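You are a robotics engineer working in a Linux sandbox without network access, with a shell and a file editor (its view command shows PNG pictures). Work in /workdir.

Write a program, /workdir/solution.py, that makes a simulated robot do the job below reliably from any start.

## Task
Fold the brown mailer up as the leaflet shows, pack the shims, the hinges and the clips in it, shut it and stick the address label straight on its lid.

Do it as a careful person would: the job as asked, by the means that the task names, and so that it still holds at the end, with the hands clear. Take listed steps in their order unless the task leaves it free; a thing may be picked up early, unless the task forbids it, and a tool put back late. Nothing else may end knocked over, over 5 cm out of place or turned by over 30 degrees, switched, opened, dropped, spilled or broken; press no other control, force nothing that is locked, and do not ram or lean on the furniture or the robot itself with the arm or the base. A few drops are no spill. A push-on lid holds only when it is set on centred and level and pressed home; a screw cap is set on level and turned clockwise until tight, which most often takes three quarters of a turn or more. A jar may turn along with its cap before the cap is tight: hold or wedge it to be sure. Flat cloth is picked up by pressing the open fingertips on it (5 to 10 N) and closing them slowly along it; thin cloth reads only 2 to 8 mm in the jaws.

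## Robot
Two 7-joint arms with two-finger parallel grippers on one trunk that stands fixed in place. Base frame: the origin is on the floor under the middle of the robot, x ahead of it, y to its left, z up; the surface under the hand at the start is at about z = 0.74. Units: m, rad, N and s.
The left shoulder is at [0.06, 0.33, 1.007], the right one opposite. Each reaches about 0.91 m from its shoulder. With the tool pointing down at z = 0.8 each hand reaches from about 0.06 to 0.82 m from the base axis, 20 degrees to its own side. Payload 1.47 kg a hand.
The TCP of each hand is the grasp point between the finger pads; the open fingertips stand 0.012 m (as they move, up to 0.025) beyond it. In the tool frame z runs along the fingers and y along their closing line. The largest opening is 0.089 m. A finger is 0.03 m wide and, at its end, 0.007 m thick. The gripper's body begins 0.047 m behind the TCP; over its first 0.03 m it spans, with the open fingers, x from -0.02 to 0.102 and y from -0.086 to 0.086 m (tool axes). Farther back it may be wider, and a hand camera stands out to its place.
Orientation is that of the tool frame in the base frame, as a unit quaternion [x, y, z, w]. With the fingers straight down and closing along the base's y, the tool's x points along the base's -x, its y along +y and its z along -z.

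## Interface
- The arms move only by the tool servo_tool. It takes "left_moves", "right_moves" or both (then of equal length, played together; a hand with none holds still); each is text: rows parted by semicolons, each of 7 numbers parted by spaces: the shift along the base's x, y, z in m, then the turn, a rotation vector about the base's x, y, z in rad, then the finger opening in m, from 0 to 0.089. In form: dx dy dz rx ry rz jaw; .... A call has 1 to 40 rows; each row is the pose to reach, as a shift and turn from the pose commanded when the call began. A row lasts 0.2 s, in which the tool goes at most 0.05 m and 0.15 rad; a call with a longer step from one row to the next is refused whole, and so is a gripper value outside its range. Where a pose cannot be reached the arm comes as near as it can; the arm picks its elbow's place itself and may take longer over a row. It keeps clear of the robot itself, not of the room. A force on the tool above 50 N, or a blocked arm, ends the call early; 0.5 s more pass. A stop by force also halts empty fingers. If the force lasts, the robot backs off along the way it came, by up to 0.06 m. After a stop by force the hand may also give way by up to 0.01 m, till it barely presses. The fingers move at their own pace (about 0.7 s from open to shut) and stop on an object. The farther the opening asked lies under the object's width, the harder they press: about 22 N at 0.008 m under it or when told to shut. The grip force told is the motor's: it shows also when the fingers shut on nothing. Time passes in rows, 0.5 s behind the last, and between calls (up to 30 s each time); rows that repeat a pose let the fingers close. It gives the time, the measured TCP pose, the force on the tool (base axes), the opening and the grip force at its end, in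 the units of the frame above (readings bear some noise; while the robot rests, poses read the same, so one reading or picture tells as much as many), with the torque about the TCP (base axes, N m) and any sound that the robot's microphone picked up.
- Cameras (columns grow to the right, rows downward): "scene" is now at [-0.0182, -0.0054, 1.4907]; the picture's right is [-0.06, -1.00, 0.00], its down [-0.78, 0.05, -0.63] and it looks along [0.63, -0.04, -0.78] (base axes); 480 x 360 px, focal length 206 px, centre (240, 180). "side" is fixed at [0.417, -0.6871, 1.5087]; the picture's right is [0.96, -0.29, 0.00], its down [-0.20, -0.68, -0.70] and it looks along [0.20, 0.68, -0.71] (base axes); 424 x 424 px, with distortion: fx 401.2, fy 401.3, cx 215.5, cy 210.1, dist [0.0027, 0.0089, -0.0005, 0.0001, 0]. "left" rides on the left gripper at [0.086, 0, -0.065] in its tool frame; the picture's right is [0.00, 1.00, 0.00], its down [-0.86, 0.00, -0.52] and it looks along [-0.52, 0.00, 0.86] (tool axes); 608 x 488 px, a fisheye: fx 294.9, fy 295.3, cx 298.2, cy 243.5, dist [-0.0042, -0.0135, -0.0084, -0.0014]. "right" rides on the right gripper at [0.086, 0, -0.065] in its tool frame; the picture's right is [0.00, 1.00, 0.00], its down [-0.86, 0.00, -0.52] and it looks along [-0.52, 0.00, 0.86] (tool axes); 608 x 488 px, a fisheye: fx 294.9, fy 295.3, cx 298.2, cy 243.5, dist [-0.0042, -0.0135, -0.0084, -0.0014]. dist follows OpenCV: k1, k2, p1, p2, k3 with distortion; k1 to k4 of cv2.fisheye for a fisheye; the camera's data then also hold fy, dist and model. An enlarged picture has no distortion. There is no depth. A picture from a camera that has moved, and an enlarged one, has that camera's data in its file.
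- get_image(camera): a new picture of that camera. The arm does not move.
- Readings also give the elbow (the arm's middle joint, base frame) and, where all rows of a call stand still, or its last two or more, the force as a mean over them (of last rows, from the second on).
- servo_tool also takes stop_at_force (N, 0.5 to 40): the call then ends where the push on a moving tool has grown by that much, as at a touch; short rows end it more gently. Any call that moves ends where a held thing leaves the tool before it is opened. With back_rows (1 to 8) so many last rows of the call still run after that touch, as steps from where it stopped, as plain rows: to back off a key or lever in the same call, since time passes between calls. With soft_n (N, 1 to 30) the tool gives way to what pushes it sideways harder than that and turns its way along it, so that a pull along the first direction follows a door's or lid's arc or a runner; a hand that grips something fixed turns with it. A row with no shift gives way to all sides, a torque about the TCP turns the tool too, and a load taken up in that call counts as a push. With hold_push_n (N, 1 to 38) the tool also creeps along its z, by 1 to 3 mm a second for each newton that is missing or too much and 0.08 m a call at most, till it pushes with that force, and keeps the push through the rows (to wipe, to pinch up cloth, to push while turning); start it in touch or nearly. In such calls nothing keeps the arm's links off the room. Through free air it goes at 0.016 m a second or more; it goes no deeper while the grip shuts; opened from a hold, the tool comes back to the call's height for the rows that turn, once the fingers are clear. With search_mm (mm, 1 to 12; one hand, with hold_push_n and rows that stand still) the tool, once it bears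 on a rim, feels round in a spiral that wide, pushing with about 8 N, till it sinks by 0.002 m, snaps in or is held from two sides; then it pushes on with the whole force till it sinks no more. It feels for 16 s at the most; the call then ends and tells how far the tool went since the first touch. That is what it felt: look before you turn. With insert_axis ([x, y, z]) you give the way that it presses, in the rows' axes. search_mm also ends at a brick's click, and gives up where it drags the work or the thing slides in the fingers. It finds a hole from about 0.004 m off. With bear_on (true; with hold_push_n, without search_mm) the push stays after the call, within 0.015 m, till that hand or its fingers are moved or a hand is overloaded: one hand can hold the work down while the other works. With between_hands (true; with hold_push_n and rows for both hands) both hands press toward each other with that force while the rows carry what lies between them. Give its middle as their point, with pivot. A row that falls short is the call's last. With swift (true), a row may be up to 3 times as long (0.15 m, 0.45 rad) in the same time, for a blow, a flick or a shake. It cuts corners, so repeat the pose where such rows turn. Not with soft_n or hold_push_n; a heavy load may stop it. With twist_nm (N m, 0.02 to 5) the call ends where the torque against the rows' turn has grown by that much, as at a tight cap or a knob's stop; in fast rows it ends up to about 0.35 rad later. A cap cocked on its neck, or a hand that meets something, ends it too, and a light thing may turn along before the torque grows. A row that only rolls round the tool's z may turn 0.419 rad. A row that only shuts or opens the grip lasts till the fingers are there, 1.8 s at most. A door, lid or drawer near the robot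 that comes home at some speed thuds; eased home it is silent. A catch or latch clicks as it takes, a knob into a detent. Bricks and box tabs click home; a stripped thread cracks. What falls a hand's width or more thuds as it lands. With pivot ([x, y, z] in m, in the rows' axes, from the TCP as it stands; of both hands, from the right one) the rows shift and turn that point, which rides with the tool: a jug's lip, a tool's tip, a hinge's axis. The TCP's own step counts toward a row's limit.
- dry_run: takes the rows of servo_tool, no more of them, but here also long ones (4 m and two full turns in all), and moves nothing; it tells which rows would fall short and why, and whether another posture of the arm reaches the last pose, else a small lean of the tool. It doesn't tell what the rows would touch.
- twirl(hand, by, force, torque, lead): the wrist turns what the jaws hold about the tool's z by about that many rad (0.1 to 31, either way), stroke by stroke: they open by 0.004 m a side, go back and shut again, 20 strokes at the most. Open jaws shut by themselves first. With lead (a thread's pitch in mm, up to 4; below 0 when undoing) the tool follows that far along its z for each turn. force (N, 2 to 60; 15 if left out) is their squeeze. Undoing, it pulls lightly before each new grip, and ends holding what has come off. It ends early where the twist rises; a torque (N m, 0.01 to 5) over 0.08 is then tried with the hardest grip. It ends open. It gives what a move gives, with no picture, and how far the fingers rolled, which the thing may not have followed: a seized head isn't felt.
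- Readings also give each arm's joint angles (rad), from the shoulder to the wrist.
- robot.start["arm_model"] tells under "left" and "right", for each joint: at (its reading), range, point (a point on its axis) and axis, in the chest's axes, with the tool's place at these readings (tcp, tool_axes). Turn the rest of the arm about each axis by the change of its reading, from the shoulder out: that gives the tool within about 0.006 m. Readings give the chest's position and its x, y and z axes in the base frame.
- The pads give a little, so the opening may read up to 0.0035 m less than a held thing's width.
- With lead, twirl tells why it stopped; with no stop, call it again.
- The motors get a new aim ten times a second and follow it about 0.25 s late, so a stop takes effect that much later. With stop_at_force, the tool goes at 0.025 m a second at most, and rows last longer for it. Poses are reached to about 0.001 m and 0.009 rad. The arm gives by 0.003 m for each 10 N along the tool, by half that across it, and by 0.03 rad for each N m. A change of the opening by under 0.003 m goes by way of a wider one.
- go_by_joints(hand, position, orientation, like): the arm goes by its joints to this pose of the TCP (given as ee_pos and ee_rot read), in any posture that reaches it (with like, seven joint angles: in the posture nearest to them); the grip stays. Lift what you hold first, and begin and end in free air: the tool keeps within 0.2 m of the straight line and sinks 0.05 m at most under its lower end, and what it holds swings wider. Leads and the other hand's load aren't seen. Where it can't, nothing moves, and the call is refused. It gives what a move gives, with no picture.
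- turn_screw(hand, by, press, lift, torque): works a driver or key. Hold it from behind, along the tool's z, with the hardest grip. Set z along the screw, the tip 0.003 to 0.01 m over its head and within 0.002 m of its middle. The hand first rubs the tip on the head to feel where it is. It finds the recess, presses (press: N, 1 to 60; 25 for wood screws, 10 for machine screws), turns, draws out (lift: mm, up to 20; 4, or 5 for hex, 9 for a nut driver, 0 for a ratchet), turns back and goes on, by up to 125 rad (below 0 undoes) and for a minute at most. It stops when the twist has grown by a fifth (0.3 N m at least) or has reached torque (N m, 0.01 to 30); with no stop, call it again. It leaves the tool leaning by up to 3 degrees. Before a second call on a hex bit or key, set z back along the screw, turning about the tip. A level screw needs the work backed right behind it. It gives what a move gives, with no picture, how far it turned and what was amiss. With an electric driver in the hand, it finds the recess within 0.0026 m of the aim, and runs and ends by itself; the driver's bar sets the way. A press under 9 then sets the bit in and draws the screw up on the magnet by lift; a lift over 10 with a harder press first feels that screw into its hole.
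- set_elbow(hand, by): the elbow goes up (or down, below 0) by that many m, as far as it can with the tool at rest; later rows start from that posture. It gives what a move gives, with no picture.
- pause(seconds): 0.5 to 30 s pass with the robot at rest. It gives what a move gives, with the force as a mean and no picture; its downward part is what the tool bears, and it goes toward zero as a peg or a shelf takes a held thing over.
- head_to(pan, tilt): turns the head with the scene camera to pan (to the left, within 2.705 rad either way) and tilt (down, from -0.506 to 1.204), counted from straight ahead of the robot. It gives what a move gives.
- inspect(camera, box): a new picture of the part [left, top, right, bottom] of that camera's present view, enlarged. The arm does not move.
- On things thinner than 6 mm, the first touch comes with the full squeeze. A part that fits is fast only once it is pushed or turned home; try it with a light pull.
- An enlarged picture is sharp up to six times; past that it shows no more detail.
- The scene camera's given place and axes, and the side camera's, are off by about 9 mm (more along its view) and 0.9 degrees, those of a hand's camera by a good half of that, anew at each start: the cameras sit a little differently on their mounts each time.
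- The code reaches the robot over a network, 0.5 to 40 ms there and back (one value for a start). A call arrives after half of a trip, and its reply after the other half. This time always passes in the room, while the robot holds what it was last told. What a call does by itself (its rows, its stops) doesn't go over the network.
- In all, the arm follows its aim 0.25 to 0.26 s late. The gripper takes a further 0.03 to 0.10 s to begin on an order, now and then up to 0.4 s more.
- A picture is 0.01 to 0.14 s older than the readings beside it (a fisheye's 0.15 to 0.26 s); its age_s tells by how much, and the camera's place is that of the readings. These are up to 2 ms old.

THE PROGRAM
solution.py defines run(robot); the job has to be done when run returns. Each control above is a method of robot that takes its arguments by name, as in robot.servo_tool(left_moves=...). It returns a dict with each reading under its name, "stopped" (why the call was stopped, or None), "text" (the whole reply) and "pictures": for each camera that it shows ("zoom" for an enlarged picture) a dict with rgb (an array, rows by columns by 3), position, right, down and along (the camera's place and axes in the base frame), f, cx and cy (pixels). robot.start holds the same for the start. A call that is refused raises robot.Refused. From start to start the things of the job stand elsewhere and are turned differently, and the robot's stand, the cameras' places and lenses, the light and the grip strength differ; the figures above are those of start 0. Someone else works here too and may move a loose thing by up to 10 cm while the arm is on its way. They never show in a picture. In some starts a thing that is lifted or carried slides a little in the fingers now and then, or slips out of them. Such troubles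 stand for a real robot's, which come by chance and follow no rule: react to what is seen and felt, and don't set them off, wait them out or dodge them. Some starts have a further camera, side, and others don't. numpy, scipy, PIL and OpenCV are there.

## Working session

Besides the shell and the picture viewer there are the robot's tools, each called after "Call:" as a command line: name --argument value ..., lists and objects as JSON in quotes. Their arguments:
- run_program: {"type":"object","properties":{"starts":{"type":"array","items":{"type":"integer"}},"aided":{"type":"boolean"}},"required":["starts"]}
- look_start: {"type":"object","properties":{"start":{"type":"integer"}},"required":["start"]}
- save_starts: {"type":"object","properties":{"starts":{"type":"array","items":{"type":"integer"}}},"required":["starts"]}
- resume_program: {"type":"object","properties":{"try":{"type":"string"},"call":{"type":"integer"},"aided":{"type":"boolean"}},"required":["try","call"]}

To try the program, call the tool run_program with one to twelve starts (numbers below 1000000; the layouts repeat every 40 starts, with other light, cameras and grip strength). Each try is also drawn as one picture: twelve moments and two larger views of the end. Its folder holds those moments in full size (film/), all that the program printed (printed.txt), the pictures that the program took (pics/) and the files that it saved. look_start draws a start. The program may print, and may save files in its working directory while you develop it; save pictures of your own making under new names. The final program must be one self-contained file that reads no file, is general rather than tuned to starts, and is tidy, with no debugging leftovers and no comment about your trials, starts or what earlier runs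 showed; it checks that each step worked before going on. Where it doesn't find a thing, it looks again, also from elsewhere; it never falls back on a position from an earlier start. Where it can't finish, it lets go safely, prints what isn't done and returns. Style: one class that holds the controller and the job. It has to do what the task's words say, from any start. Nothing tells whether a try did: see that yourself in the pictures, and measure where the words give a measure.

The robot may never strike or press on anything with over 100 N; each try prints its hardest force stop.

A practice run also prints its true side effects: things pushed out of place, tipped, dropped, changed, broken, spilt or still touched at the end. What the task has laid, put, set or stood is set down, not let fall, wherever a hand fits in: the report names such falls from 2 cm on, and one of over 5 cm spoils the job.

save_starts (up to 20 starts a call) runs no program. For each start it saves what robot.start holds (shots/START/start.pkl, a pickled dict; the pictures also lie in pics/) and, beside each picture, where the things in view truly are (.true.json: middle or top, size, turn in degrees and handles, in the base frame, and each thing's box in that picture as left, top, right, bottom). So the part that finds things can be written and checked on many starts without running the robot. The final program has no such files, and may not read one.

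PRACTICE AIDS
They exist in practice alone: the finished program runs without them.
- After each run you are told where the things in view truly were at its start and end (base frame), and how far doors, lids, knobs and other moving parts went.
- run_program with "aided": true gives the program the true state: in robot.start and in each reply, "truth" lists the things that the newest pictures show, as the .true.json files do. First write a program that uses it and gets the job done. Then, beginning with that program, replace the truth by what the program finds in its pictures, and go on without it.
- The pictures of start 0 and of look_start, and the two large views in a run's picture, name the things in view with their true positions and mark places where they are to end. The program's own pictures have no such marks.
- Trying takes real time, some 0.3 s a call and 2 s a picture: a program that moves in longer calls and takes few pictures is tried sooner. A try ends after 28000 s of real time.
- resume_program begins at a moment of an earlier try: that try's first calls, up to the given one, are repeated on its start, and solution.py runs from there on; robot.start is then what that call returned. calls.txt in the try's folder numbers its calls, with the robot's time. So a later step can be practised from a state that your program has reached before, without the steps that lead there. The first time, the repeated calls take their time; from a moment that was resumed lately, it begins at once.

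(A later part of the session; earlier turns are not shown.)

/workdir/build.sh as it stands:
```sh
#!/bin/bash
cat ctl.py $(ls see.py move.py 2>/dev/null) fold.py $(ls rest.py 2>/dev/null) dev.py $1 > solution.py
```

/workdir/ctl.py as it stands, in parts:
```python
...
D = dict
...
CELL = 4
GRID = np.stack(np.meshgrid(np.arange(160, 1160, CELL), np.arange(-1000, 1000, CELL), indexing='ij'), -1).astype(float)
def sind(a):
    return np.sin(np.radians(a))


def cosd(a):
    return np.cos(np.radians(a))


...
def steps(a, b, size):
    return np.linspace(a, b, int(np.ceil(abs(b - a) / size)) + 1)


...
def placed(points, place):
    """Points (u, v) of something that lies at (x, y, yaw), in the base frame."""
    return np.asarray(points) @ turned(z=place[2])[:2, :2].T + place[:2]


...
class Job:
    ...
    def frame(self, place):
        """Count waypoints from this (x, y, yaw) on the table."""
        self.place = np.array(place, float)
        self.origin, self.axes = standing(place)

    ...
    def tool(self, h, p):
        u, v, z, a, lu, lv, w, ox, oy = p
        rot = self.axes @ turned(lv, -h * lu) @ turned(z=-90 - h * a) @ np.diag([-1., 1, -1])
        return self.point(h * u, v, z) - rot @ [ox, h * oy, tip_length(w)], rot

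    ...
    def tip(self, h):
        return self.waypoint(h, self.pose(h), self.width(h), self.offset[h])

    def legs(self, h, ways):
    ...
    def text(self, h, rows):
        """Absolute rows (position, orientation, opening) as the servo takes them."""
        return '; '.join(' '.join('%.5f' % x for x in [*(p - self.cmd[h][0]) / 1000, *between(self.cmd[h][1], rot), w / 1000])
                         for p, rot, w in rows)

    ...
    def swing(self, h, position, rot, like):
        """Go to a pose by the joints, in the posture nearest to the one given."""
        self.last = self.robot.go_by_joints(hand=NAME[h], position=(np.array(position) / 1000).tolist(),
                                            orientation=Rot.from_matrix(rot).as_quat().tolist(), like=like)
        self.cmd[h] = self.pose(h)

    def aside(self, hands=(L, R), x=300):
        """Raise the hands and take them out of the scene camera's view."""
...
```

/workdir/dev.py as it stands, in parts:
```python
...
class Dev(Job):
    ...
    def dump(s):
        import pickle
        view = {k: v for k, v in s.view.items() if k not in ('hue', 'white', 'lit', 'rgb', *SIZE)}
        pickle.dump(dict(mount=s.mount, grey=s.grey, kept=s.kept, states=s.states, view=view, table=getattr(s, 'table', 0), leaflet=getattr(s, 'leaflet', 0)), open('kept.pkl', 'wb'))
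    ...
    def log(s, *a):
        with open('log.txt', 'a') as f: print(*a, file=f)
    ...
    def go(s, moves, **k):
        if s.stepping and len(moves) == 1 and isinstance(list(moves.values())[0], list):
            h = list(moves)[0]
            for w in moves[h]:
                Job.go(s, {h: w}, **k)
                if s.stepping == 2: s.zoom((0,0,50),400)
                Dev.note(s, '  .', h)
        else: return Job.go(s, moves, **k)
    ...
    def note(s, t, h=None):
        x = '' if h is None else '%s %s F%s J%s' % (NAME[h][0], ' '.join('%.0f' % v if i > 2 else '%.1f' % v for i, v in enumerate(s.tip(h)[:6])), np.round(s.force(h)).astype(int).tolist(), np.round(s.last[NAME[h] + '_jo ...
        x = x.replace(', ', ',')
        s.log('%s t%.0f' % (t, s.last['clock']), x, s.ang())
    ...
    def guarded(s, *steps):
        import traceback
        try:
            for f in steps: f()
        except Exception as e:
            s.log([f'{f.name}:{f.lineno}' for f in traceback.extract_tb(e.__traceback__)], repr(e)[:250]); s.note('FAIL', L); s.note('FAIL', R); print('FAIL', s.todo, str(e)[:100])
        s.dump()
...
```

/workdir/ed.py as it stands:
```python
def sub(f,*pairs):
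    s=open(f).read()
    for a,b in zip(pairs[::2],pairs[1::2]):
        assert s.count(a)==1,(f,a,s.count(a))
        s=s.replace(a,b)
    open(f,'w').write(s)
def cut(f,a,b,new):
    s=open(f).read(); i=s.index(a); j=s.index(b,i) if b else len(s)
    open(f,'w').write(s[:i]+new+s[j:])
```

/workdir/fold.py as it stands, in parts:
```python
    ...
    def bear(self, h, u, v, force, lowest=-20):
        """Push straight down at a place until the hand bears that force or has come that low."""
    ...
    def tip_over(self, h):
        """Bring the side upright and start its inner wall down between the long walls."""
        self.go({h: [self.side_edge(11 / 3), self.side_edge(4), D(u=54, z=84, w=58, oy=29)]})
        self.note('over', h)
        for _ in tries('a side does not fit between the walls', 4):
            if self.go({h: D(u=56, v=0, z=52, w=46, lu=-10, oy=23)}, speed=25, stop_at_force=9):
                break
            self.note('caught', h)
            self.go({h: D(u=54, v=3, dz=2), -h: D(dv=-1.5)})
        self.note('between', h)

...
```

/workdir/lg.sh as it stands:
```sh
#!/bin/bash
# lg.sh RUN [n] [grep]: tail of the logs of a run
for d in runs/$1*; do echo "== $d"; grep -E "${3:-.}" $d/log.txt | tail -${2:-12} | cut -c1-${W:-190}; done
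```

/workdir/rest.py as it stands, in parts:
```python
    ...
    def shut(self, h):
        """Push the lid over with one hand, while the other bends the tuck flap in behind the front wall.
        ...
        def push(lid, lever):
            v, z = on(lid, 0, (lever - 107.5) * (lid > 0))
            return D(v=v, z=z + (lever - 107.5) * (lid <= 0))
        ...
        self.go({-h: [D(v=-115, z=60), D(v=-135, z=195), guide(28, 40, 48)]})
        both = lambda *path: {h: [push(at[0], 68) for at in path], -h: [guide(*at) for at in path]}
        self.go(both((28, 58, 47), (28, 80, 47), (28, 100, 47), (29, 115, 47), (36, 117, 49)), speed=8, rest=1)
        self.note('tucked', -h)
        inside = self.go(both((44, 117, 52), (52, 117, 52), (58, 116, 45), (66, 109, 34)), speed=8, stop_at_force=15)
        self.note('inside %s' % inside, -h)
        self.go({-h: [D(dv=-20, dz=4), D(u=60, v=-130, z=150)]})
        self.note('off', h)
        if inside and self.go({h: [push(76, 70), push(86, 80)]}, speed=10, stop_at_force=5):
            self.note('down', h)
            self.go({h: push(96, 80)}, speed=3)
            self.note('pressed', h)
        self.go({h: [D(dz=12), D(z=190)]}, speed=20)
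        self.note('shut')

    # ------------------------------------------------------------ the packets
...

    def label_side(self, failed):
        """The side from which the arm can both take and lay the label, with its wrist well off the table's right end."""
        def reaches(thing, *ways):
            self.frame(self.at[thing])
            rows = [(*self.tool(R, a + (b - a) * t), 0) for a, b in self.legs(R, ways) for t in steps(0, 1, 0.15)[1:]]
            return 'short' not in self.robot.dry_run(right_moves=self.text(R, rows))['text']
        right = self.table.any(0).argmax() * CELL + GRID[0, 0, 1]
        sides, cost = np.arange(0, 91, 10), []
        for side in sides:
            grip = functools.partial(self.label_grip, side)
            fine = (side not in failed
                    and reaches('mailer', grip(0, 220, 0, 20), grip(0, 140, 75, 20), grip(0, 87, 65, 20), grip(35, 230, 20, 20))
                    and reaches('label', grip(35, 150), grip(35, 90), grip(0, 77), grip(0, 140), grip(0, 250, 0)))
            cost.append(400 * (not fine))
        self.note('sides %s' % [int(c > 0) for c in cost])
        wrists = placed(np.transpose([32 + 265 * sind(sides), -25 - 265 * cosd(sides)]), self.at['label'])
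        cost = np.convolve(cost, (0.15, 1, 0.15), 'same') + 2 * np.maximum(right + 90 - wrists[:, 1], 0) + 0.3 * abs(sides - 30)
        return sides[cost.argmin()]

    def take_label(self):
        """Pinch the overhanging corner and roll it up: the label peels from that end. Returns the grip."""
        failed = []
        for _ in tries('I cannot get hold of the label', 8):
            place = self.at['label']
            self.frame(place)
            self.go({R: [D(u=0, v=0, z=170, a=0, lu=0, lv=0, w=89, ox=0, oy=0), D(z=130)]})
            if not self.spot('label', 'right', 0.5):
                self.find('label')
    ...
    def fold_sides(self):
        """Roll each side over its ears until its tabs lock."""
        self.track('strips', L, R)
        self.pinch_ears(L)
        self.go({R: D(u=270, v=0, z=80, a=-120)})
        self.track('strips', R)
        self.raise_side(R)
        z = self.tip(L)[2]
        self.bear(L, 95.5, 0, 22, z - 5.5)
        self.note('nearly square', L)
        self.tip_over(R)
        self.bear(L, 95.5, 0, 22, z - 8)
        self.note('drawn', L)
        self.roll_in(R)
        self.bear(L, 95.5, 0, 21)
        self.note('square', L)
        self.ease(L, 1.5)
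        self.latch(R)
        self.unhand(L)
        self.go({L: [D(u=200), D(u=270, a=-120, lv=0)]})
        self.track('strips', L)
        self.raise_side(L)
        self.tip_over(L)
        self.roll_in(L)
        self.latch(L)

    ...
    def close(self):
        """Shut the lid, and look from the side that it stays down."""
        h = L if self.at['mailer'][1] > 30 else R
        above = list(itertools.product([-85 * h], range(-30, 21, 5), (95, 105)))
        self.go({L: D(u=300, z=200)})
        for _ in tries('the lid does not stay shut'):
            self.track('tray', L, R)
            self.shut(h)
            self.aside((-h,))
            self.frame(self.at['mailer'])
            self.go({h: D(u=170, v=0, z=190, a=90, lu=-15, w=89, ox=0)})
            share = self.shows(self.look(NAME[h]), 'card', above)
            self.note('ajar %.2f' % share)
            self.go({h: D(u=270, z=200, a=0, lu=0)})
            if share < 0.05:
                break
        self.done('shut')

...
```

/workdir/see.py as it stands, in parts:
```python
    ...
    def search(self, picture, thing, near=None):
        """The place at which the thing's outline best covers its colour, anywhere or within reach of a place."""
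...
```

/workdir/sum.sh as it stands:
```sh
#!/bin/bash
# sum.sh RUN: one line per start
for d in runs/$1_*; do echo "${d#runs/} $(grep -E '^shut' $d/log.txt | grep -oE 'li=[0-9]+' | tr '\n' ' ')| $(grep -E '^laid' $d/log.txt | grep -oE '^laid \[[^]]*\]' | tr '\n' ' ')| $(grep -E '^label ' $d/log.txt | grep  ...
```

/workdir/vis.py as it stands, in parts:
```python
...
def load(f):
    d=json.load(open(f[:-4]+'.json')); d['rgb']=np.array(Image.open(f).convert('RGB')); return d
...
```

```bash
cd /workdir && ./sum.sh 098; W=260 ./lg.sh 098_start57 16; W=260 ./lg.sh 098_start68 34; tail -5 runs/098_start68/calls.txt | cut -c1-250; grep -n "go_by" runs/098_start68/calls.txt | tail -4 | cut -c1-400
```

```text
098_start57 li=91 | |  | caught 0 rock 0 latch 3 picks 6 ['guarded:1372', 'work:1271', 'f:1396', 'stick_label:1110', 'take_label:1082', 'aside:292', 'go:1345', 'go:226', 'play:273'] RuntimeError('the arm does not get where it should')
098_start58 li=92 | laid [ 0.7 -1.   0.3] | label [23, 3, 73] y1 t2 | caught 0 rock 0 latch 0 picks 8 
098_start64 li=92 | laid [-0.4  0.   1.6] | label [20, 1, 73] y2 t2 | caught 0 rock 0 latch 2 picks 4 
098_start65 | |  | caught 4 rock 0 latch 0 picks 3 ['guarded:1372', 'work:1266', 'f:1396', 'fold_sides:1189', 'tip_over:836', 'tries:128'] RuntimeError('a side does not fit between the walls')
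098_start68 li=82 | |  | caught 0 rock 0 latch 0 picks 5 ['guarded:1372', 'work:1271', 'f:1396', 'stick_label:1110', 'take_label:1082', 'aside:292', 'go:1345', 'go:226', 'play:273'] RuntimeError('the arm does not get where it should')
098_start69 li=93 | laid [ 1.1 -2.   2. ] | label [22, 2, 73] y2 t2 | caught 0 rock 0 latch 1 picks 5 
098_start72 li=92 | laid [-2.4  0.2  1.8] | label [21, 0, 73] y2 t2 | caught 0 rock 0 latch 1 picks 5 
098_start76 li=92 | laid [-0.9 -3.2  0.7] | label [24, 2, 73] y2 t2 | caught 0 rock 0 latch 2 picks 8 
098_start79 li=91 | laid [-0.9 -3.5 -0.8] | label [25, 1, 73] y-1 t2 | caught 0 rock 0 latch 0 picks 6 
098_start88 li=93 | laid [-0.3 -4.   2. ] | label [24, 1, 73] y1 t2 | caught 0 rock 0 latch 0 picks 6 
== runs/098_start57
lifted t560 r 29.4 -23.6 91.2 47 -26 60 F[0,0,0] J[2.3,0.4,-2.2] b(-421,58 y16 t0) label [0, 1, 87] y0 t10
up t564 r 28.9 -22.4 251.0 60 0 0 F[1,0,0] J[2.4,-1.5,-1.6] b(-421,58 y16 t0) label [16, -29, 214] y30 t90
   see label 0.31 [487, -337, -59] err -8.0 11.8 -30.5
   ! ['right hand out of reach, approached as far as the arm can: r']  ow 12 (row 12: joint 6, 7 at its end (1 is at the shoulder); short by 0.009 m and 0.105 rad)
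   ! ['right hand out of reach, approached as far as the arm can: r']  ow 1 (row 1: joint 6, 7 at its end (1 is at the shoulder); short by 0.01 m and 0.105 rad)
   ! ['right hand out of reach, approached as far as the arm can: r']  ow 1 (row 1: joint 6, 7 at its end (1 is at the shoulder); short by 0.009 m and 0.105 rad)
   ! ['right hand out of reach, approached as far as the arm can: r']  ow 1 (row 1: joint 6, 7 at its end (1 is at the shoulder); short by 0.01 m and 0.105 rad)
   ! ['right hand out of reach, approached as far as the arm can: r']  ow 1 (row 1: joint 6, 7 at its end (1 is at the shoulder); short by 0.01 m and 0.105 rad)
   ! ['right hand out of reach, approached as far as the arm can: r']  ow 1 (row 1: joint 6, 7 at its end (1 is at the shoulder); short by 0.009 m and 0.105 rad)
   ! ['right hand out of reach, approached as far as the arm can: r']  ow 1 (row 1: joint 6, 7 at its end (1 is at the shoulder); short by 0.01 m and 0.105 rad)
   ! ['right hand out of reach, approached as far as the arm can: r']  ow 1 (row 1: joint 6, 7 at its end (1 is at the shoulder); short by 0.011 m and 0.105 rad)
   ! ['right hand out of reach, approached as far as the arm can: r']  ow 1 (row 1: joint 6, 7 at its end (1 is at the shoulder); short by 0.01 m and 0.087 rad)
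   ! ['right hand out of reach, approached as far as the arm can: r']  ow 1 (row 1: joint 6, 7 at its end (1 is at the shoulder); short by 0.01 m and 0.105 rad)
['guarded:1372', 'work:1271', 'f:1396', 'stick_label:1110', 'take_label:1082', 'aside:292', 'go:1345', 'go:226', 'play:273'] RuntimeError('the arm does not get where it should')
FAIL t575 l 539.9 300.5 298.0 0 0 0 F[0,0,1] J[-0.4,1.5,-0.3] b(-101,570 y17 t0) label [449, 381, 230] y121 t91
FAIL t575 r 441.4 393.4 267.2 -31 0 1 F[1,0,-1] J[2.3,-1.6,-3.1] b(-101,570 y17 t0) label [449, 381, 230] y121 t91
== runs/098_start68
   see tray 1.00 [489, 29, -86] err 1.5 -0.1 -0.2
behind t476 r 3.9 163.0 118.7 -0 -15 0 F[0,0,0] J[0.8,1.3,0.1] b(-1,-0 y-1 t0) tuF=59 li=-38 Rin=93 Rliwi=88
creased t482 r 3.6 4.4 146.9 0 -15 0 F[0,2,0] J[0.7,1.0,0.1] b(-1,1 y-1 t0) li=34 tuF=59 Rliwi=88 Rin=93 Lliwi=88
back t483 r 4.6 25.1 134.4 -0 -15 0 F[0,1,1] J[0.7,1.0,0.1] b(-1,1 y-1 t0) li=26 tuF=59 Rliwi=88 Lliwi=88 Rin=93
tucked t489 l -4.8 -32.5 117.4 -90 -15 55 F[1,-2,2] J[-2.1,0.6,1.2] b(-0,0 y-1 t0) tuF=120 li=36 Rliwi=88 Lliwi=88 Rto=86
inside True t491 l -5.1 -48.0 83.4 -90 -15 55 F[0,-3,0] J[-2.1,0.6,1.4] b(-0,0 y-1 t0) tuF=113 li=61 Rliwi=89 Rto=86 Lliwi=89
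off t492 r 4.4 -5.4 104.5 -0 -15 0 F[1,1,3] J[0.7,0.9,0.0] b(-0,-1 y-1 t0) li=63 tuF=108 Rliwi=89 Rto=86 Lliwi=89 Rin=93
   ! [] stopped in row 4 (right hand): the force on the tool changed by as muc 
shut t496  b(-0,-1 y-1 t0) li=82 tuF=97 Rto=86 Rliwi=89 Lliwi=89 Rin=93
ajar 0.00 t503  b(-0,-1 y-1 t0) Rto=86 Rliwi=89 Rin=93 li=82 tuF=97
DONE shut t506  b(-0,-1 y-1 t0) label [396, 10, 75] y-3 t0
## stick_label call 322
   see box 0.99 [490, 29, -87] err 1.4 -0.1 0.3
   see box 0.98 [573, 28, -93] err 1.4 -0.5 -0.2
   see label 0.78 [527, -366, -89] err 0.4 -0.5 0.1
sides [0, 0, 0, 0, 0, 0, 0, 0, 0, 0] t528  b(-393,53 y-4 t0) label [0, 0, 75] y-0 t0
pinch side 20 w0.5 t536 r 31.7 -21.0 79.0 70 -26 70 F[0,0,2] J[0.7,-0.5,-1.0] b(-393,53 y-4 t0) label [0, 0, 79] y-0 t0
rolled t538 r 30.3 -21.1 85.5 56 -16 67 F[1,1,0] J[0.4,-0.8,-1.0] b(-393,53 y-4 t0) label [0, 0, 85] y-0 t1
lifted t539 r 30.6 -20.3 93.1 56 -16 67 F[0,0,0] J[0.4,-0.8,-0.9] b(-393,53 y-4 t0) label [0, 1, 89] y-0 t12
up t543 r 31.9 -23.6 246.9 70 -0 0 F[0,0,0] J[2.2,-1.6,-1.4] b(-393,53 y-4 t0) label [12, -31, 215] y20 t90
   see label 0.08 [497, -379, -69] err -127.1 133.9 68.1
   ! ['right hand out of reach, approached as far as the arm can: r']  ow 13 (row 13: joint 6, 7 at its end (1 is at the shoulder); short by 0.014 m and 0.175 rad)
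   ! ['right hand out of reach, approached as far as the arm can: r']  ow 1 (row 1: joint 6, 7 at its end (1 is at the shoulder); short by 0.007 m and 0.07 rad)
   ! ['right hand out of reach, approached as far as the arm can: r']  ow 1 (row 1: joint 6, 7 at its end (1 is at the shoulder); short by 0.006 m and 0.07 rad)
   ! ['right hand out of reach, approached as far as the arm can: r']  ow 1 (row 1: joint 6, 7 at its end (1 is at the shoulder); short by 0.006 m and 0.07 rad)
   ! ['right hand out of reach, approached as far as the arm can: r']  ow 1 (row 1: joint 6, 7 at its end (1 is at the shoulder); short by 0.007 m and 0.07 rad)
   ! ['right hand out of reach, approached as far as the arm can: r']  ow 1 (row 1: joint 6, 7 at its end (1 is at the shoulder); short by 0.013 m and 0.14 rad)
   ! ['right hand out of reach, approached as far as the arm can: r']  ow 1 (row 1: joint 6, 7 at its end (1 is at the shoulder); short by 0.014 m and 0.14 rad)
   ! ['right hand out of reach, approached as far as the arm can: r']  ow 1 (row 1: joint 6, 7 at its end (1 is at the shoulder); short by 0.014 m and 0.122 rad)
   ! ['right hand out of reach, approached as far as the arm can: r']  ow 1 (row 1: joint 6, 7 at its end (1 is at the shoulder); short by 0.013 m and 0.122 rad)
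   ! ['right hand out of reach, approached as far as the arm can: r']  ow 1 (row 1: joint 6, 7 at its end (1 is at the shoulder); short by 0.013 m and 0.122 rad)
['guarded:1372', 'work:1271', 'f:1396', 'stick_label:1110', 'take_label:1082', 'aside:292', 'go:1345', 'go:226', 'play:273'] RuntimeError('the arm does not get where it should')
FAIL t555 l 539.7 300.0 285.6 0 -0 0 F[0,1,-1] J[-0.4,1.5,-0.3] b(-28,573 y-3 t0) label [473, 380, 235] y117 t91
FAIL t555 r 463.8 398.7 266.6 -27 0 1 F[1,0,1] J[2.3,-1.7,-3.1] b(-28,573 y-3 t0) label [473, 380, 235] y117 t91
370 552.1 s servo_tool
371 552.9 s servo_tool
372 553.6 s servo_tool
373 554.4 s servo_tool
374 555.1 s servo_tool
78:78 103.1 s go_by_joints
318:318 499.2 s go_by_joints
329:329 521.2 s go_by_joints
331:331 524.7 s go_by_joints
```

```bash
cd /workdir && W=260 ./lg.sh 098_start65 22; for s in 58 64 69 72 76 79 88; do echo $s; grep -E "^(nearly|over|between|drawn|square|caught)" runs/098_start$s/log.txt | head -5 | cut -c1-200; done
```

```text
== runs/098_start65
   see strips 1.00 [493, -6, -91] err 0.1 -0.7 0.2
pinch 3.2 t309 l 96.5 0.0 20.6 -180 0 6 F[0,-1,0] J[-0.9,0.7,-2.0] b(-1,-0 y-0 t0) F=80 B=79
bearing t310 l 93.8 0.6 19.6 -180 0 6 F[1,-3,10] J[-0.9,0.7,-2.0] b(-1,-0 y-0 t0) F=82 B=80
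   see strips 0.96 [493, -6, -91] err 0.9 -0.7 0.1
## raise_sider call 213
touch t324 r 249.1 -28.9 0.2 -85 0 -0 F[7,1,3] J[-0.5,0.6,-0.9] b(-1,-1 y-0 t0) F=83 B=81
lift 3.3 t326 r 246.3 -31.0 11.1 -86 0 -9 F[3,0,0] J[-0.5,0.8,-1.0] b(-3,-1 y-0 t0) LFE=93 LBE=93 F=84 B=81
up t329 r 206.4 -30.1 84.0 -91 -0 0 F[2,0,0] J[-0.2,0.8,-1.2] b(-4,-1 y-0 t0) LFE=93 LBE=93 Rin=14 Rto=23 F=84 B=82
half t331 r 104.9 8.8 129.4 -150 -12 5 F[0,-1,0] J[0.3,0.6,-2.5] b(-1,-2 y-0 t0) Rin=6 Rto=15 Rou=80 F=84 B=82
nearly square t333 l 96.8 -2.8 10.0 -180 -0 7 F[0,2,6] J[-0.9,0.7,-2.0] b(-2,-3 y-0 t0) Rin=5 Rto=15 Rou=81
over t335 r 53.0 -0.2 82.0 -180 -18 7 F[1,0,2] J[-0.1,0.4,-2.6] b(-3,-5 y-0 t0) Rto=78 Rin=12 Rou=84
   ! [] stopped in row 1 (right hand): the force on the tool changed by as muc 
caught t336 r 59.1 1.9 77.8 -180 -18 7 F[1,1,3] J[-0.2,0.4,-2.6] b(-3,-4 y-0 t0) Rto=82 Rin=13 Rou=84
   ! [] stopped in row 1 (right hand): the force on the tool changed by as muc 
caught t338 r 53.6 0.5 78.4 -180 -17 7 F[1,0,1] J[-0.2,0.4,-2.6] b(-4,-6 y-0 t0) Rto=79 Rin=12
   ! [] stopped in row 1 (right hand): the force on the tool changed by as muc 
caught t339 r 53.0 3.7 77.8 -180 -16 7 F[1,0,2] J[-0.2,0.4,-2.6] b(-5,-5 y1 t0) Rto=79 Rin=12
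   ! [] stopped in row 1 (right hand): the force on the tool changed by as muc 
caught t341 r 54.1 2.8 77.7 -180 -16 7 F[2,0,1] J[-0.2,0.4,-2.6] b(-5,-7 y1 t0) Rto=81 Rin=11 Rou=87
['guarded:1372', 'work:1266', 'f:1396', 'fold_sides:1189', 'tip_over:836', 'tries:128'] RuntimeError('a side does not fit between the walls')
FAIL t342 l 98.5 -8.0 9.8 -180 0 6 F[0,0,1] J[-0.9,0.7,-2.0] b(-4,-7 y1 t0) Rto=82 Rin=10 Rou=87
FAIL t342 r 55.1 2.6 78.7 -180 -16 7 F[0,0,2] J[-0.2,0.4,-2.6] b(-4,-7 y1 t0) Rto=82 Rin=10 Rou=87
58
nearly square t301 l 96.5 -1.5 16.3 -180 -0 7 F[3,-3,14] J[0.4,0.5,-2.9] b(-3,-1 y-0 t0) Rin=6 Rto=15 F=84 Rou=81 B=81
over t303 r 54.1 -0.4 84.5 -180 -18 7 F[1,0,2] J[-0.5,0.5,-2.4] b(-3,-1 y-0 t0) Rto=68 Rin=13
between t304 r 56.5 0.1 52.7 -180 -10 7 F[0,0,3] J[-0.6,0.5,-2.2] b(-3,-1 y-0 t0) Rto=75 Rin=52
drawn t306 l 96.3 -0.9 12.6 -180 -0 7 F[3,-2,15] J[0.4,0.5,-2.9] b(-3,0 y-0 t0) Rto=78 Rin=49
square t311 l 94.8 -0.5 9.4 -180 -1 7 F[-1,-2,20] J[0.4,0.4,-2.9] b(0,-0 y-0 t0) Rin=109 Rto=71
64
nearly square t293 l 96.1 0.2 12.8 -180 0 7 F[3,4,12] J[-0.9,0.7,-2.0] b(-3,1 y-0 t0) Rin=7 Rto=16 F=84 B=87 Rou=79
over t295 r 53.3 -0.1 81.3 -180 -18 7 F[0,0,2] J[-0.5,0.5,-2.4] b(-3,-0 y-0 t0) Rto=72 Rin=13
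between t296 r 54.9 1.7 51.1 -180 -10 7 F[0,-1,2] J[-0.6,0.5,-2.2] b(-3,-0 y-0 t0) Rto=98 Rin=27
drawn t298 l 95.4 -0.1 11.2 -180 0 7 F[3,1,16] J[-0.9,0.7,-2.0] b(-2,-0 y-0 t0) Rto=98 Rin=27
square t303 l 94.3 -0.9 8.8 -180 -0 7 F[-3,-1,22] J[-0.9,0.7,-2.0] b(1,-0 y-0 t0) Rin=111 Rto=70
69
nearly square t319 l 95.8 -2.5 10.4 -180 0 6 F[0,2,8] J[-0.9,0.6,-2.0] b(-1,-2 y1 t0) Rin=6 Rto=15 Rou=82 B=86
over t321 r 53.4 1.1 84.5 -180 -18 7 F[0,-1,2] J[-0.5,0.5,-2.4] b(-2,-3 y-0 t0) Rto=68 Rin=12
between t322 r 54.6 2.0 52.2 -180 -10 7 F[0,1,3] J[-0.6,0.5,-2.2] b(-2,-3 y-0 t0) Rto=98 Rin=24
drawn t322 l 96.0 -3.6 9.8 -180 0 6 F[0,2,6] J[-0.9,0.6,-2.0] b(-2,-3 y-0 t0) Rto=98 Rin=24
square t328 l 95.6 -1.4 7.7 -180 -0 6 F[1,-7,20] J[-0.9,0.7,-2.0] b(-1,-1 y-0 t0) Rin=109 Rto=71
72
nearly square t372 l 96.4 -2.4 7.6 -180 0 7 F[1,4,7] J[-0.9,0.7,-2.0] b(-2,-3 y-0 t0) Rin=5 Rto=6 Rou=86
over t374 r 56.7 -0.1 84.9 -180 -18 7 F[1,0,2] J[-0.3,0.4,-2.5] b(-2,-7 y-0 t0) Rto=67 Rin=12
between t375 r 56.6 1.2 52.8 -180 -10 7 F[0,1,3] J[-0.4,0.5,-2.3] b(-2,-7 y-0 t0) Rto=99 Rin=24
drawn t375 l 96.7 -4.4 6.0 -180 -0 6 F[0,2,7] J[-0.9,0.7,-2.0] b(-2,-7 y-0 t0) Rto=99 Rin=24
square t381 l 94.8 -0.4 4.9 -181 -0 6 F[2,-8,21] J[-0.9,0.7,-2.0] b(-0,-3 y-1 t0) Rin=109 Rto=71
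76
nearly square t373 l 96.2 -1.1 13.1 -180 0 7 F[1,3,13] J[-0.9,0.7,-2.0] b(-2,-1 y-0 t0) Rin=6 Rto=16 F=87 Rou=81 B=86
over t375 r 54.1 -0.2 84.2 -180 -18 7 F[1,0,2] J[-0.3,0.4,-2.6] b(-2,-2 y-0 t0) Rto=69 Rin=12
between t376 r 55.9 0.3 52.2 -180 -10 7 F[0,0,3] J[-0.4,0.4,-2.3] b(-2,-2 y-0 t0) Rto=98 Rin=25
drawn t378 l 95.5 -1.4 11.5 -180 0 6 F[3,-1,19] J[-0.9,0.7,-2.0] b(-2,-2 y-0 t0) Rto=98 Rin=25
square t381 l 94.7 -1.3 9.6 -180 -0 6 F[0,-2,20] J[-0.9,0.7,-2.0] b(-0,-1 y1 t0) Rin=111 Rto=69
79
nearly square t326 l 96.7 -0.6 13.1 -180 -0 7 F[-1,5,10] J[-0.9,0.7,-2.0] b(-2,-0 y-0 t0) Rin=6 Rto=13 F=87 Rou=82 B=83
over t328 r 53.6 -1.3 85.2 -180 -18 7 F[1,0,1] J[-0.7,0.5,-2.3] b(-2,-3 y-0 t0) Rto=67 Rin=13
between t329 r 55.2 -0.5 53.5 -180 -10 7 F[0,0,1] J[-0.8,0.6,-2.2] b(-2,-3 y-0 t0) Rto=97 Rin=26
drawn t329 l 96.9 -3.0 10.7 -180 -0 7 F[0,2,8] J[-0.9,0.7,-2.0] b(-2,-3 y-0 t0) Rto=97 Rin=26
square t333 l 94.9 -4.4 9.3 -180 -0 6 F[0,-7,20] J[-0.9,0.7,-2.0] b(0,-3 y-0 t0) Rin=110 Rto=70
88
nearly square t370 l 96.4 -1.8 14.5 -179 0 6 F[4,-4,15] J[-0.9,0.7,-2.1] b(-4,-1 y-1 t0) Rin=7 Rto=14 Rou=81 B=85
over t372 r 54.1 1.0 84.8 -180 -18 7 F[1,1,1] J[-0.4,0.4,-2.4] b(-3,-1 y0 t0) Rto=67 Rin=14
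between t373 r 54.8 1.3 52.9 -180 -10 7 F[-1,0,3] J[-0.6,0.5,-2.2] b(-3,0 y0 t0) Rto=99 Rin=23
drawn t373 l 97.2 -1.2 13.1 -179 0 6 F[4,-2,12] J[-0.9,0.7,-2.1] b(-3,0 y0 t0) Rto=99 Rin=23
square t377 l 94.3 -1.1 12.2 -179 -0 7 F[1,-3,21] J[-0.9,0.7,-2.1] b(0,1 y0 t0) Rin=109 Rto=71
```

```bash
cd /workdir && for d in runs/098_* runs/096_* runs/090_*; do echo "${d#runs/} $(grep -E '^(down|pressed)' $d/log.txt | grep -oE ' [lr] [-0-9. ]+ F\[[^]]*\]|li=[0-9]+' | tr '\n' ' ')"; done; grep -E "^(in box|set|packed)" runs/098_start68/log.txt | tail -9 | cut -c1-120; ls runs/098_start68/pics | tail -12; cat runs/098_start68/printed.txt | head
```

```text
098_start57  l 5.6 -22.9 81.6 0 -15 -0 F[1,0,3] li=84  l 4.8 -23.4 72.6 -0 -15 1 F[3,-3,12] li=91 
098_start58  r 5.0 -24.5 81.4 0 -15 0 F[1,1,3] li=85  r 4.9 -23.7 72.6 0 -15 0 F[3,-3,11] li=92 
098_start64  r 7.6 -24.0 80.3 0 -15 -0 F[0,0,1] li=86  r 7.4 -23.1 72.5 0 -15 0 F[4,-4,14] li=92 
098_start65 
098_start68 
098_start69  r 5.6 -25.1 81.0 0 -15 -0 F[0,0,0] li=85  r 5.3 -23.1 72.9 -0 -15 0 F[2,-5,12] li=93 
098_start72  r 3.7 -24.4 80.7 0 -15 0 F[0,0,2] li=85  r 2.8 -23.7 72.7 0 -15 0 F[2,-4,14] li=92 
098_start76  r 5.8 -24.4 82.1 -0 -15 -0 F[1,1,2] li=84  r 5.4 -24.0 72.9 -0 -15 0 F[4,-5,12] li=92 
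098_start79  l 4.6 -24.3 80.3 -0 -15 -0 F[0,1,2] li=86  l 4.8 -24.5 72.6 -0 -15 0 F[4,-3,15] li=92 
098_start88  r 6.2 -24.6 81.1 -0 -15 -0 F[0,1,2] li=85  r 6.1 -23.4 72.5 -0 -16 0 F[2,-5,13] li=92 
096_start58  r 4.6 -24.5 82.4 0 -15 -0 F[1,1,2] li=84  r 4.5 -23.9 72.7 0 -15 0 F[3,-5,13] li=92 
096_start59  r 5.1 -24.1 80.2 -0 -15 -0 F[0,3,3] li=86  r 4.7 -23.4 72.8 -0 -15 0 F[3,-4,14] li=92 
096_start60  r 5.4 -24.0 80.6 -0 -15 0 F[0,1,2] li=85  r 5.6 -24.0 72.8 -0 -15 0 F[3,-4,13] li=92 
096_start63  l 4.0 -25.2 82.4 0 -15 0 F[0,1,1] li=84  l 3.5 -22.8 72.7 0 -15 0 F[4,-4,15] li=92 
096_start64 
096_start65 
096_start67  r 5.7 -23.3 82.1 0 -15 -0 F[-1,1,2] li=84  r 5.5 -23.9 73.0 0 -15 0 F[4,-3,13] li=92 
096_start68  r 6.3 -24.0 80.4 -0 -15 -0 F[1,2,2] li=85  r 5.7 -23.3 73.0 -0 -16 0 F[3,-4,14] li=92 
096_start69 
096_start70  l 4.3 -24.0 81.7 0 -15 0 F[0,1,2] li=84  l 4.3 -24.3 72.5 0 -15 0 F[4,-3,14] li=92 
096_start74  l 5.5 -25.3 80.3 0 -15 0 F[0,1,2] li=86  l 5.0 -24.0 72.5 0 -15 0 F[4,-4,14] li=92 
096_start88  r 5.5 -21.8 82.0 0 -15 -0 F[1,2,2] li=84  r 4.8 -22.8 72.7 0 -15 0 F[2,-2,12] li=91 
090_start43  l 4.3 -24.9 81.5 -0 -15 0 F[-1,1,1] li=85  l 4.2 -23.4 72.4 -0 -15 0 F[3,-4,13] li=92 
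090_start48  r 5.8 -25.9 80.9 -0 -15 -0 F[1,2,1] li=85  r 5.0 -24.7 72.7 -0 -15 0 F[2,-4,10] li=92 
090_start49  r 5.4 -24.6 81.6 -0 -15 -0 F[0,1,2] li=85  r 4.7 -24.7 72.7 -0 -15 -0 F[3,-5,12] li=92 
090_start50  r 6.0 -22.6 81.5 -0 -15 0 F[1,-1,2] li=85  r 5.3 -22.1 72.7 -0 -15 0 F[3,-4,11] li=92 
090_start51  l 4.5 -23.1 81.2 0 -15 0 F[0,1,2] li=85  l 4.4 -23.2 72.6 0 -15 1 F[4,-4,14] li=92 
090_start54  r 2.4 -22.7 82.7 -0 -15 -0 F[1,2,3] li=84  r 2.2 -24.7 72.9 -0 -15 0 F[2,-3,11] li=91 
090_start61  r 5.2 -24.2 81.2 0 -15 -0 F[0,1,2] li=85  r 4.8 -24.0 72.8 -0 -16 0 F[2,-3,13] li=92 
090_start66  r 4.5 -25.2 80.9 0 -15 0 F[-1,1,1] li=85  r 4.7 -23.7 72.9 0 -15 0 F[2,-5,12] li=92 
090_start75  r 5.6 -23.6 81.5 0 -15 0 F[0,2,2] li=85  r 5.2 -23.2 72.8 0 -15 0 F[3,-5,13] li=92 
090_start78  r 5.6 -25.1 80.2 -0 -15 -0 F[0,1,0] li=86  r 4.4 -23.4 72.6 -0 -16 0 F[3,-4,13] li=92 
in box w54.0 t415 l -2.1 1.9 40.1 -90 0 0 F[-1,0,-2] J[-0.7,0.9,-0.4] b(-0,-2 y0 t0) B=84 Rin=93 Rto=86
set t417 l -0.3 1.8 22.9 -90 0 -0 F[0,0,-2] J[-0.8,0.9,-0.4] b(-0,-2 y0 t0) B=84 Rin=93 Rto=86
packed 0.23 t420 l -1.2 -34.0 121.2 -90 -0 -0 F[0,0,0] J[-0.6,1.0,-0.5] b(-0,-2 y0 t0) Rto=86 li=-38 B=84 Rin=93 Rliwi=8
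in box w50.1 t439 l -1.6 3.1 45.3 -90 -0 -0 F[0,1,-1] J[-0.8,1.0,-0.4] b(-0,-2 y0 t0) B=84 Rto=86 Rin=93 li=-38
set t441 l -0.1 4.2 29.7 -90 -0 -0 F[0,1,-2] J[-0.8,0.9,-0.4] b(-0,-2 y0 t0) B=84 Rin=93 Rto=86
packed 0.23 t444 l 0.4 -34.5 120.7 -90 -0 -0 F[0,0,0] J[-0.6,1.1,-0.4] b(-0,-2 y0 t0) Rto=86 li=-38 B=84 Rin=93 Lliwi=89
in box w52.4 t460 l 1.1 0.6 62.5 -90 0 0 F[1,0,0] J[-0.8,1.0,-0.4] b(-0,-2 y0 t0) B=84 Rto=86 li=-38 Rin=93
set t461 l 1.2 0.7 45.2 -90 0 0 F[-1,0,-1] J[-0.8,1.0,-0.4] b(-0,-2 y0 t0) B=84 Rto=86 Rin=93
packed 0.19 t465 l -0.4 -35.8 118.2 -90 0 0 F[0,0,0] J[-0.6,1.0,-0.4] b(-0,-2 y0 t0) Rto=86 li=-38 B=84 Rin=93 Rliwi=88
349_zoom.json
349_zoom.png
365_right.json
365_right.png
368_zoom.json
368_zoom.png
377_zoom.json
377_zoom.png
380_right.json
380_right.png
409_right.json
409_right.png
FAIL ['label'] the arm does not get where it should
```

```bash
cd /workdir && ls -t e*.py | head -20; grep -l label_side e*.py; for f in $(grep -l "label_side\|label_grip" e*.py); do echo "--- $f"; cut -c1-260 $f | head -40; done
```

```text
e9.py
e8.py
e6.py
e7.py
e4.py
e5.py
ed.py
e3.py
e2.py
e1.py
```

```bash
cd /workdir && cat > tmp/lay.py <<'E'
import pickle, glob, re, numpy as np
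out = {}
for f in sorted(glob.glob('runs/*/kept.pkl')):
    n = int(f.split('/')[1][:3]); st = int(re.search(r'start(\d+)', f).group(1))
    if n < 60: continue
    try: k = pickle.load(open(f, 'rb'))
    except Exception as e: continue
    S = k.get('states', {})
    if 'fold_walls' in S and 'label' in S['fold_walls']['at'] and hasattr(k['table'], 'shape'):
        at = S['fold_walls']['at']
        right = k['table'].any(0).argmax() * 4 - 1000
        out[st % 40] = (at['label'].round().tolist(), at.get('workplace', at['mailer']).round().tolist(), int(right))
print(len(out), sorted(set(range(40)) - set(out)))
for s in sorted(out): print(s, out[s])
pickle.dump(out, open('tmp/lay.pkl', 'wb'))
E
python3 tmp/lay.py; ls shots | tr '\n' ' '
```

```text
40 []
0 ([647.0, -402.0, -117.0], [492.0, -0.0, -89.0], -748)
1 ([499.0, -497.0, -91.0], [488.0, -6.0, -91.0], -796)
2 ([550.0, -428.0, -71.0], [493.0, -3.0, -89.0], -704)
3 ([493.0, -355.0, -121.0], [501.0, 39.0, -85.0], -648)
4 ([691.0, -441.0, -97.0], [513.0, -2.0, -88.0], -696)
5 ([570.0, -428.0, -93.0], [491.0, -2.0, -90.0], -696)
6 ([624.0, -383.0, -56.0], [491.0, -1.0, -90.0], -696)
7 ([439.0, -369.0, -126.0], [482.0, 29.0, -85.0], -648)
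8 ([475.0, -382.0, -125.0], [490.0, 10.0, -89.0], -696)
9 ([490.0, -429.0, -64.0], [490.0, 4.0, -89.0], -696)
10 ([673.0, -361.0, -105.0], [511.0, 14.0, -89.0], -696)
11 ([626.0, -329.0, -89.0], [481.0, 37.0, -84.0], -596)
12 ([374.0, -390.0, -89.0], [491.0, 5.0, -89.0], -696)
13 ([392.0, -488.0, -98.0], [489.0, -1.0, -90.0], -800)
14 ([431.0, -406.0, -88.0], [489.0, -4.0, -90.0], -696)
15 ([380.0, -504.0, -82.0], [491.0, -2.0, -90.0], -800)
16 ([445.0, -421.0, -89.0], [489.0, 0.0, -89.0], -696)
17 ([518.0, -320.0, -90.0], [510.0, 90.0, -80.0], -596)
18 ([472.0, -404.0, -70.0], [490.0, 30.0, -86.0], -648)
19 ([628.0, -416.0, -99.0], [486.0, -4.0, -89.0], -748)
20 ([451.0, -438.0, -119.0], [490.0, -7.0, -90.0], -696)
21 ([549.0, -431.0, -59.0], [489.0, -0.0, -90.0], -700)
22 ([480.0, -375.0, -110.0], [488.0, 29.0, -87.0], -648)
23 ([499.0, -362.0, -84.0], [473.0, 42.0, -84.0], -596)
24 ([524.0, -457.0, -87.0], [510.0, 0.0, -90.0], -700)
25 ([582.0, -381.0, -107.0], [490.0, 0.0, -90.0], -748)
26 ([495.0, -514.0, -53.0], [494.0, 0.0, -91.0], -748)
27 ([426.0, -426.0, -115.0], [491.0, -1.0, -90.0], -696)
28 ([528.0, -366.0, -89.0], [490.0, 30.0, -86.0], -596)
29 ([426.0, -371.0, -121.0], [490.0, 30.0, -86.0], -696)
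30 ([591.0, -350.0, -67.0], [482.0, 40.0, -85.0], -648)
31 ([675.0, -266.0, -98.0], [510.0, 87.0, -80.0], -600)
32 ([544.0, -396.0, -73.0], [490.0, 10.0, -89.0], -700)
33 ([535.0, -424.0, -95.0], [500.0, 17.0, -88.0], -700)
34 ([535.0, -358.0, -79.0], [490.0, 48.0, -84.0], -600)
35 ([555.0, -653.0, -96.0], [490.0, -73.0, -90.0], -896)
36 ([593.0, -443.0, -118.0], [490.0, 0.0, -90.0], -700)
37 ([505.0, -479.0, -93.0], [492.0, -1.0, -90.0], -748)
38 ([502.0, -404.0, -89.0], [489.0, 1.0, -89.0], -648)
39 ([441.0, -399.0, -60.0], [490.0, 50.0, -84.0], -648)
```

```bash
cd /workdir && cat > tmp/p94.py <<'E'
from ed import *
cut('rest.py', "    def label_side(self, failed):", "    def take_label(self):", '''    def reaches(self, *stages):
        """Whether the right arm can run through these waypoints; each stage first names the thing that they count from."""
        start, rows = self.cmd[R], []
        for thing, *ways in stages:
            self.frame(self.at[thing])
            rows += [(*self.tool(R, a + (b - a) * t), 0) for a, b in self.legs(R, ways) for t in steps(0, 1, 0.2)[1:]]
            self.cmd[R] = rows[-1][:2]
        self.cmd[R] = start
        return 'short' not in self.robot.dry_run(right_moves=self.text(R, rows))['text']

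    def label_side(self, failed):
        """The side from which the arm can take, carry and lay the label, with its wrist well off the table's right end."""
        right = self.table.any(0).argmax() * CELL + GRID[0, 0, 1]
        sides, cost = np.arange(0, 91, 10), []
        for side in sides:
            grip = functools.partial(self.label_grip, side)
            fine = side not in failed and self.reaches(('label', grip(35, 150), grip(35, 90), grip(0, 77), grip(0, 170)),
                                                       ('mailer', grip(0, 170, 75, 20), grip(0, 87, 65, 20), grip(35, 130, 60, 20)))
            cost.append(400 * (not fine))
        self.note('sides %s' % [int(c > 0) for c in cost])
        wrists = placed(np.transpose([32 + 265 * sind(sides), -25 - 265 * cosd(sides)]), self.at['label'])
        cost = np.convolve(cost, (0.15, 1, 0.15), 'same') + 2 * np.maximum(right + 90 - wrists[:, 1], 0) + 0.3 * abs(sides - 30)
        return sides[cost.argmin()]

''')
sub('rest.py', '''        if inside and self.go({h: [push(76, 70), push(86, 80)]}, speed=10, stop_at_force=5):
            self.note('down', h)
            self.go({h: push(96, 80)}, speed=3)
            self.note('pressed', h)
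        self.go({h: [D(dz=12), D(z=190)]}, speed=20)
        self.note('shut')
''', '''        if inside and self.go({h: push(76, 70)}, speed=10, stop_at_force=6):
            self.note('down', h)
            self.go({h: [push(86, 80), push(96, 80)]}, speed=3, stop_at_force=25)
            self.note('pressed', h)
        home = self.tip(h)[2] < 77
        self.go({h: [D(dz=12), D(z=190)]}, speed=20)
        self.note('shut')
        return home
''', "            self.shut(h)\n", "            home = self.shut(h)\n", "            if share < 0.05:\n", "            if home and share < 0.05:\n",
"self.bear(L, 95.5, 0, 22, z - 5.5)", "self.bear(L, 95.5, 0, 22, max(z - 5.5, 13))")
sub('fold.py', "            self.go({h: D(u=54, v=3, dz=2), -h: D(dv=-1.5)})\n", "            self.go({h: D(u=54, v=3, dz=2), -h: D(dv=-1.5, dz=3 * (h == R))})\n")
E
PYTHONPATH=. python3 tmp/p94.py && cat ed.py && python3 - <<'E'
import pickle
L = pickle.load(open('tmp/lay.pkl','rb'))
open('e6.py','w').write('''
LAY = %r
def run(robot):
    s = Dev(robot); s.only = 1; s.view = {}
    def f():
        s.aside()
        for n, (label, work, right) in sorted(LAY.items()):
            work = np.array(work)
            s.at['label'] = np.array(label); s.at['mailer'] = np.array([*placed((0, 570 - work[0]), work), work[2]])
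            s.frame(s.at['label'])
            s.swing(R, *s.tool(R, [0, 0, 200, 0, 0, 0, 89, 0, 0]), [-0.6, 0, 0, 1.6, 0, 1.6, -0.6]) if n %% 4 == 99 else None
            s.go({R: [D(u=0, v=0, z=170, a=0, lu=0, lv=0, w=89, ox=0, oy=0), D(z=130)]})
            out = []
            sides = np.arange(0, 91, 10)
            for lean in (75, 0):
                out.append('')
                for side in sides:
                    grip = functools.partial(s.label_grip, side)
                    out[-1] += '.' if s.reaches(('label', grip(35, 150), grip(35, 90), grip(0, 77), grip(0, 170)), ('mailer', grip(0, 170 + 50 * (lean == 0), lean, 20), grip(0, 140, 75, 20), grip(0, 87, 65, 20), grip(35, 130, 60, 20))) else 'X'
            wrists = placed(np.transpose([32 + 265 * sind(sides), -25 - 265 * cosd(sides)]), s.at['label'])
            s.log(n, *out, ''.join('.' if y > right + 90 else 'w' if y > right + 50 else 'W' for y in wrists[:, 1]), np.round(s.last['right_joint angles'], 1).tolist())
            s.aside((R,))
    s.guarded(f)
''' % L)
E
./build.sh e6.py
```

```text
def sub(f,*pairs):
    s=open(f).read()
    for a,b in zip(pairs[::2],pairs[1::2]):
        assert s.count(a)==1,(f,a,s.count(a))
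        s=s.replace(a,b)
    open(f,'w').write(s)
def cut(f,a,b,new):
    s=open(f).read(); i=s.index(a); j=s.index(b,i) if b else len(s)
    open(f,'w').write(s[:i]+new+s[j:])
```

Call:
run_program --starts '[35]' --aided true

```text
start 35: the program ran to its end; ended at 270 s after 922 calls; force stops 0; side effects: none; picture: runs/099_start35/film.png
truly, at the start (base frame, m): brown mailer middle [0.453, -0.132, 0.741], turned -108.0 degrees; shims middle [0.509, 0.185, 0.748], turned 56.0 degrees; brown mailer inside top [0.457, -0.133, 0.743], turned -108.0 degrees; hinges middle [0.761, 0.027, 0.748], turned -170.0 degrees; clips middle [0.627, 0.085, 0.748], turned 72.0 degrees; address label middle [0.554, -0.652, 0.815], turned -96.0 degrees; brown mailer right inner wall middle [0.388, -0.334, 0.741], turned to 0.0 degrees (shut 90.0, open 0.0); brown mailer right wall top middle [0.4, -0.298, 0.741], turned to 0.0 degrees (shut 90.0, open 0.0); brown mailer right outer wall middle [0.412, -0.26, 0.741], turned to -0.0 degrees (shut 90.0, open 0.0); brown mailer right back ear middle [0.503, -0.274, 0.741], turned to 0.0 degrees (shut 90.0, open 0.0); brown mailer right front ear middle [0.331, -0.219, 0.741], turned to -0.0 degrees (shut 90.0, open 0.0); brown mailer right lid wing middle [0.591, -0.296, 0.741], turned to 0.0 degrees (shut 90.0, open 0.0); brown mailer back wall middle [0.541, -0.16, 0.741], turned to -0.0 degrees (shut 90.0, open 0.0); brown mailer front wall middle [0.366, -0.104, 0.741], turned to 0.0 degrees (shut 90.0, open 0.0); brown mailer lid middle [0.626, -0.187, 0.741], turned to -0.0 degrees (shut 90.0, open 0.0); brown mailer tuck flap middle [0.708, -0.214, 0.741], turned to -0.0 degrees (shut 90.0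, open 0.0)
truly, at the end (base frame, m): brown mailer middle [0.453, -0.132, 0.741], turned -108.0 degrees; shims middle [0.509, 0.185, 0.748], turned 56.0 degrees; brown mailer inside top [0.457, -0.133, 0.743], turned -108.0 degrees; hinges middle [0.761, 0.027, 0.748], turned -170.0 degrees; clips middle [0.627, 0.085, 0.748], turned 72.0 degrees; address label middle [0.554, -0.652, 0.815], turned -96.0 degrees; brown mailer right inner wall middle [0.388, -0.334, 0.741], turned to 0.0 degrees (shut 90.0, open 0.0); brown mailer right wall top middle [0.4, -0.298, 0.741], turned to 0.0 degrees (shut 90.0, open 0.0); label feeder middle [0.602, -0.657, 0.777], turned -96.0 degrees; brown mailer right outer wall middle [0.412, -0.26, 0.741], turned to -0.0 degrees (shut 90.0, open 0.0); brown mailer right front ear middle [0.331, -0.219, 0.741], turned to -0.0 degrees (shut 90.0, open 0.0)
truly, parts that move: brown mailer right inner wall turns from 90 (shut) to 0 (open) degrees: 0 at the start, 0 to 0 on the way, 0 at the end; brown mailer right wall top turns from 90 (shut) to 0 (open) degrees: 0 at the start, 0 to 0 on the way, 0 at the end; brown mailer right outer wall turns from 90 (shut) to 0 (open) degrees: -0 at the start, -0 to -0 on the way, -0 at the end; brown mailer right back ear turns from 90 (shut) to 0 (open) degrees: 0 at the start, 0 to 0 on the way, 0 at the end; brown mailer right front ear turns from 90 (shut) to 0 (open) degrees: -0 at the start, -0 to -0 on the way, -0 at the end; brown mailer right lid wing turns from 90 (shut) to 0 (open) degrees: 0 at the start, 0 to 0 on the way, 0 at the end; brown mailer back wall turns from 90 (shut) to 0 (open) degrees: -0 at the start, -0 to -0 on the way, -0 at the end; brown mailer front wall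 turns from 90 (shut) to 0 (open) degrees: 0 at the start, 0 to 0 on the way, 0 at the end
```

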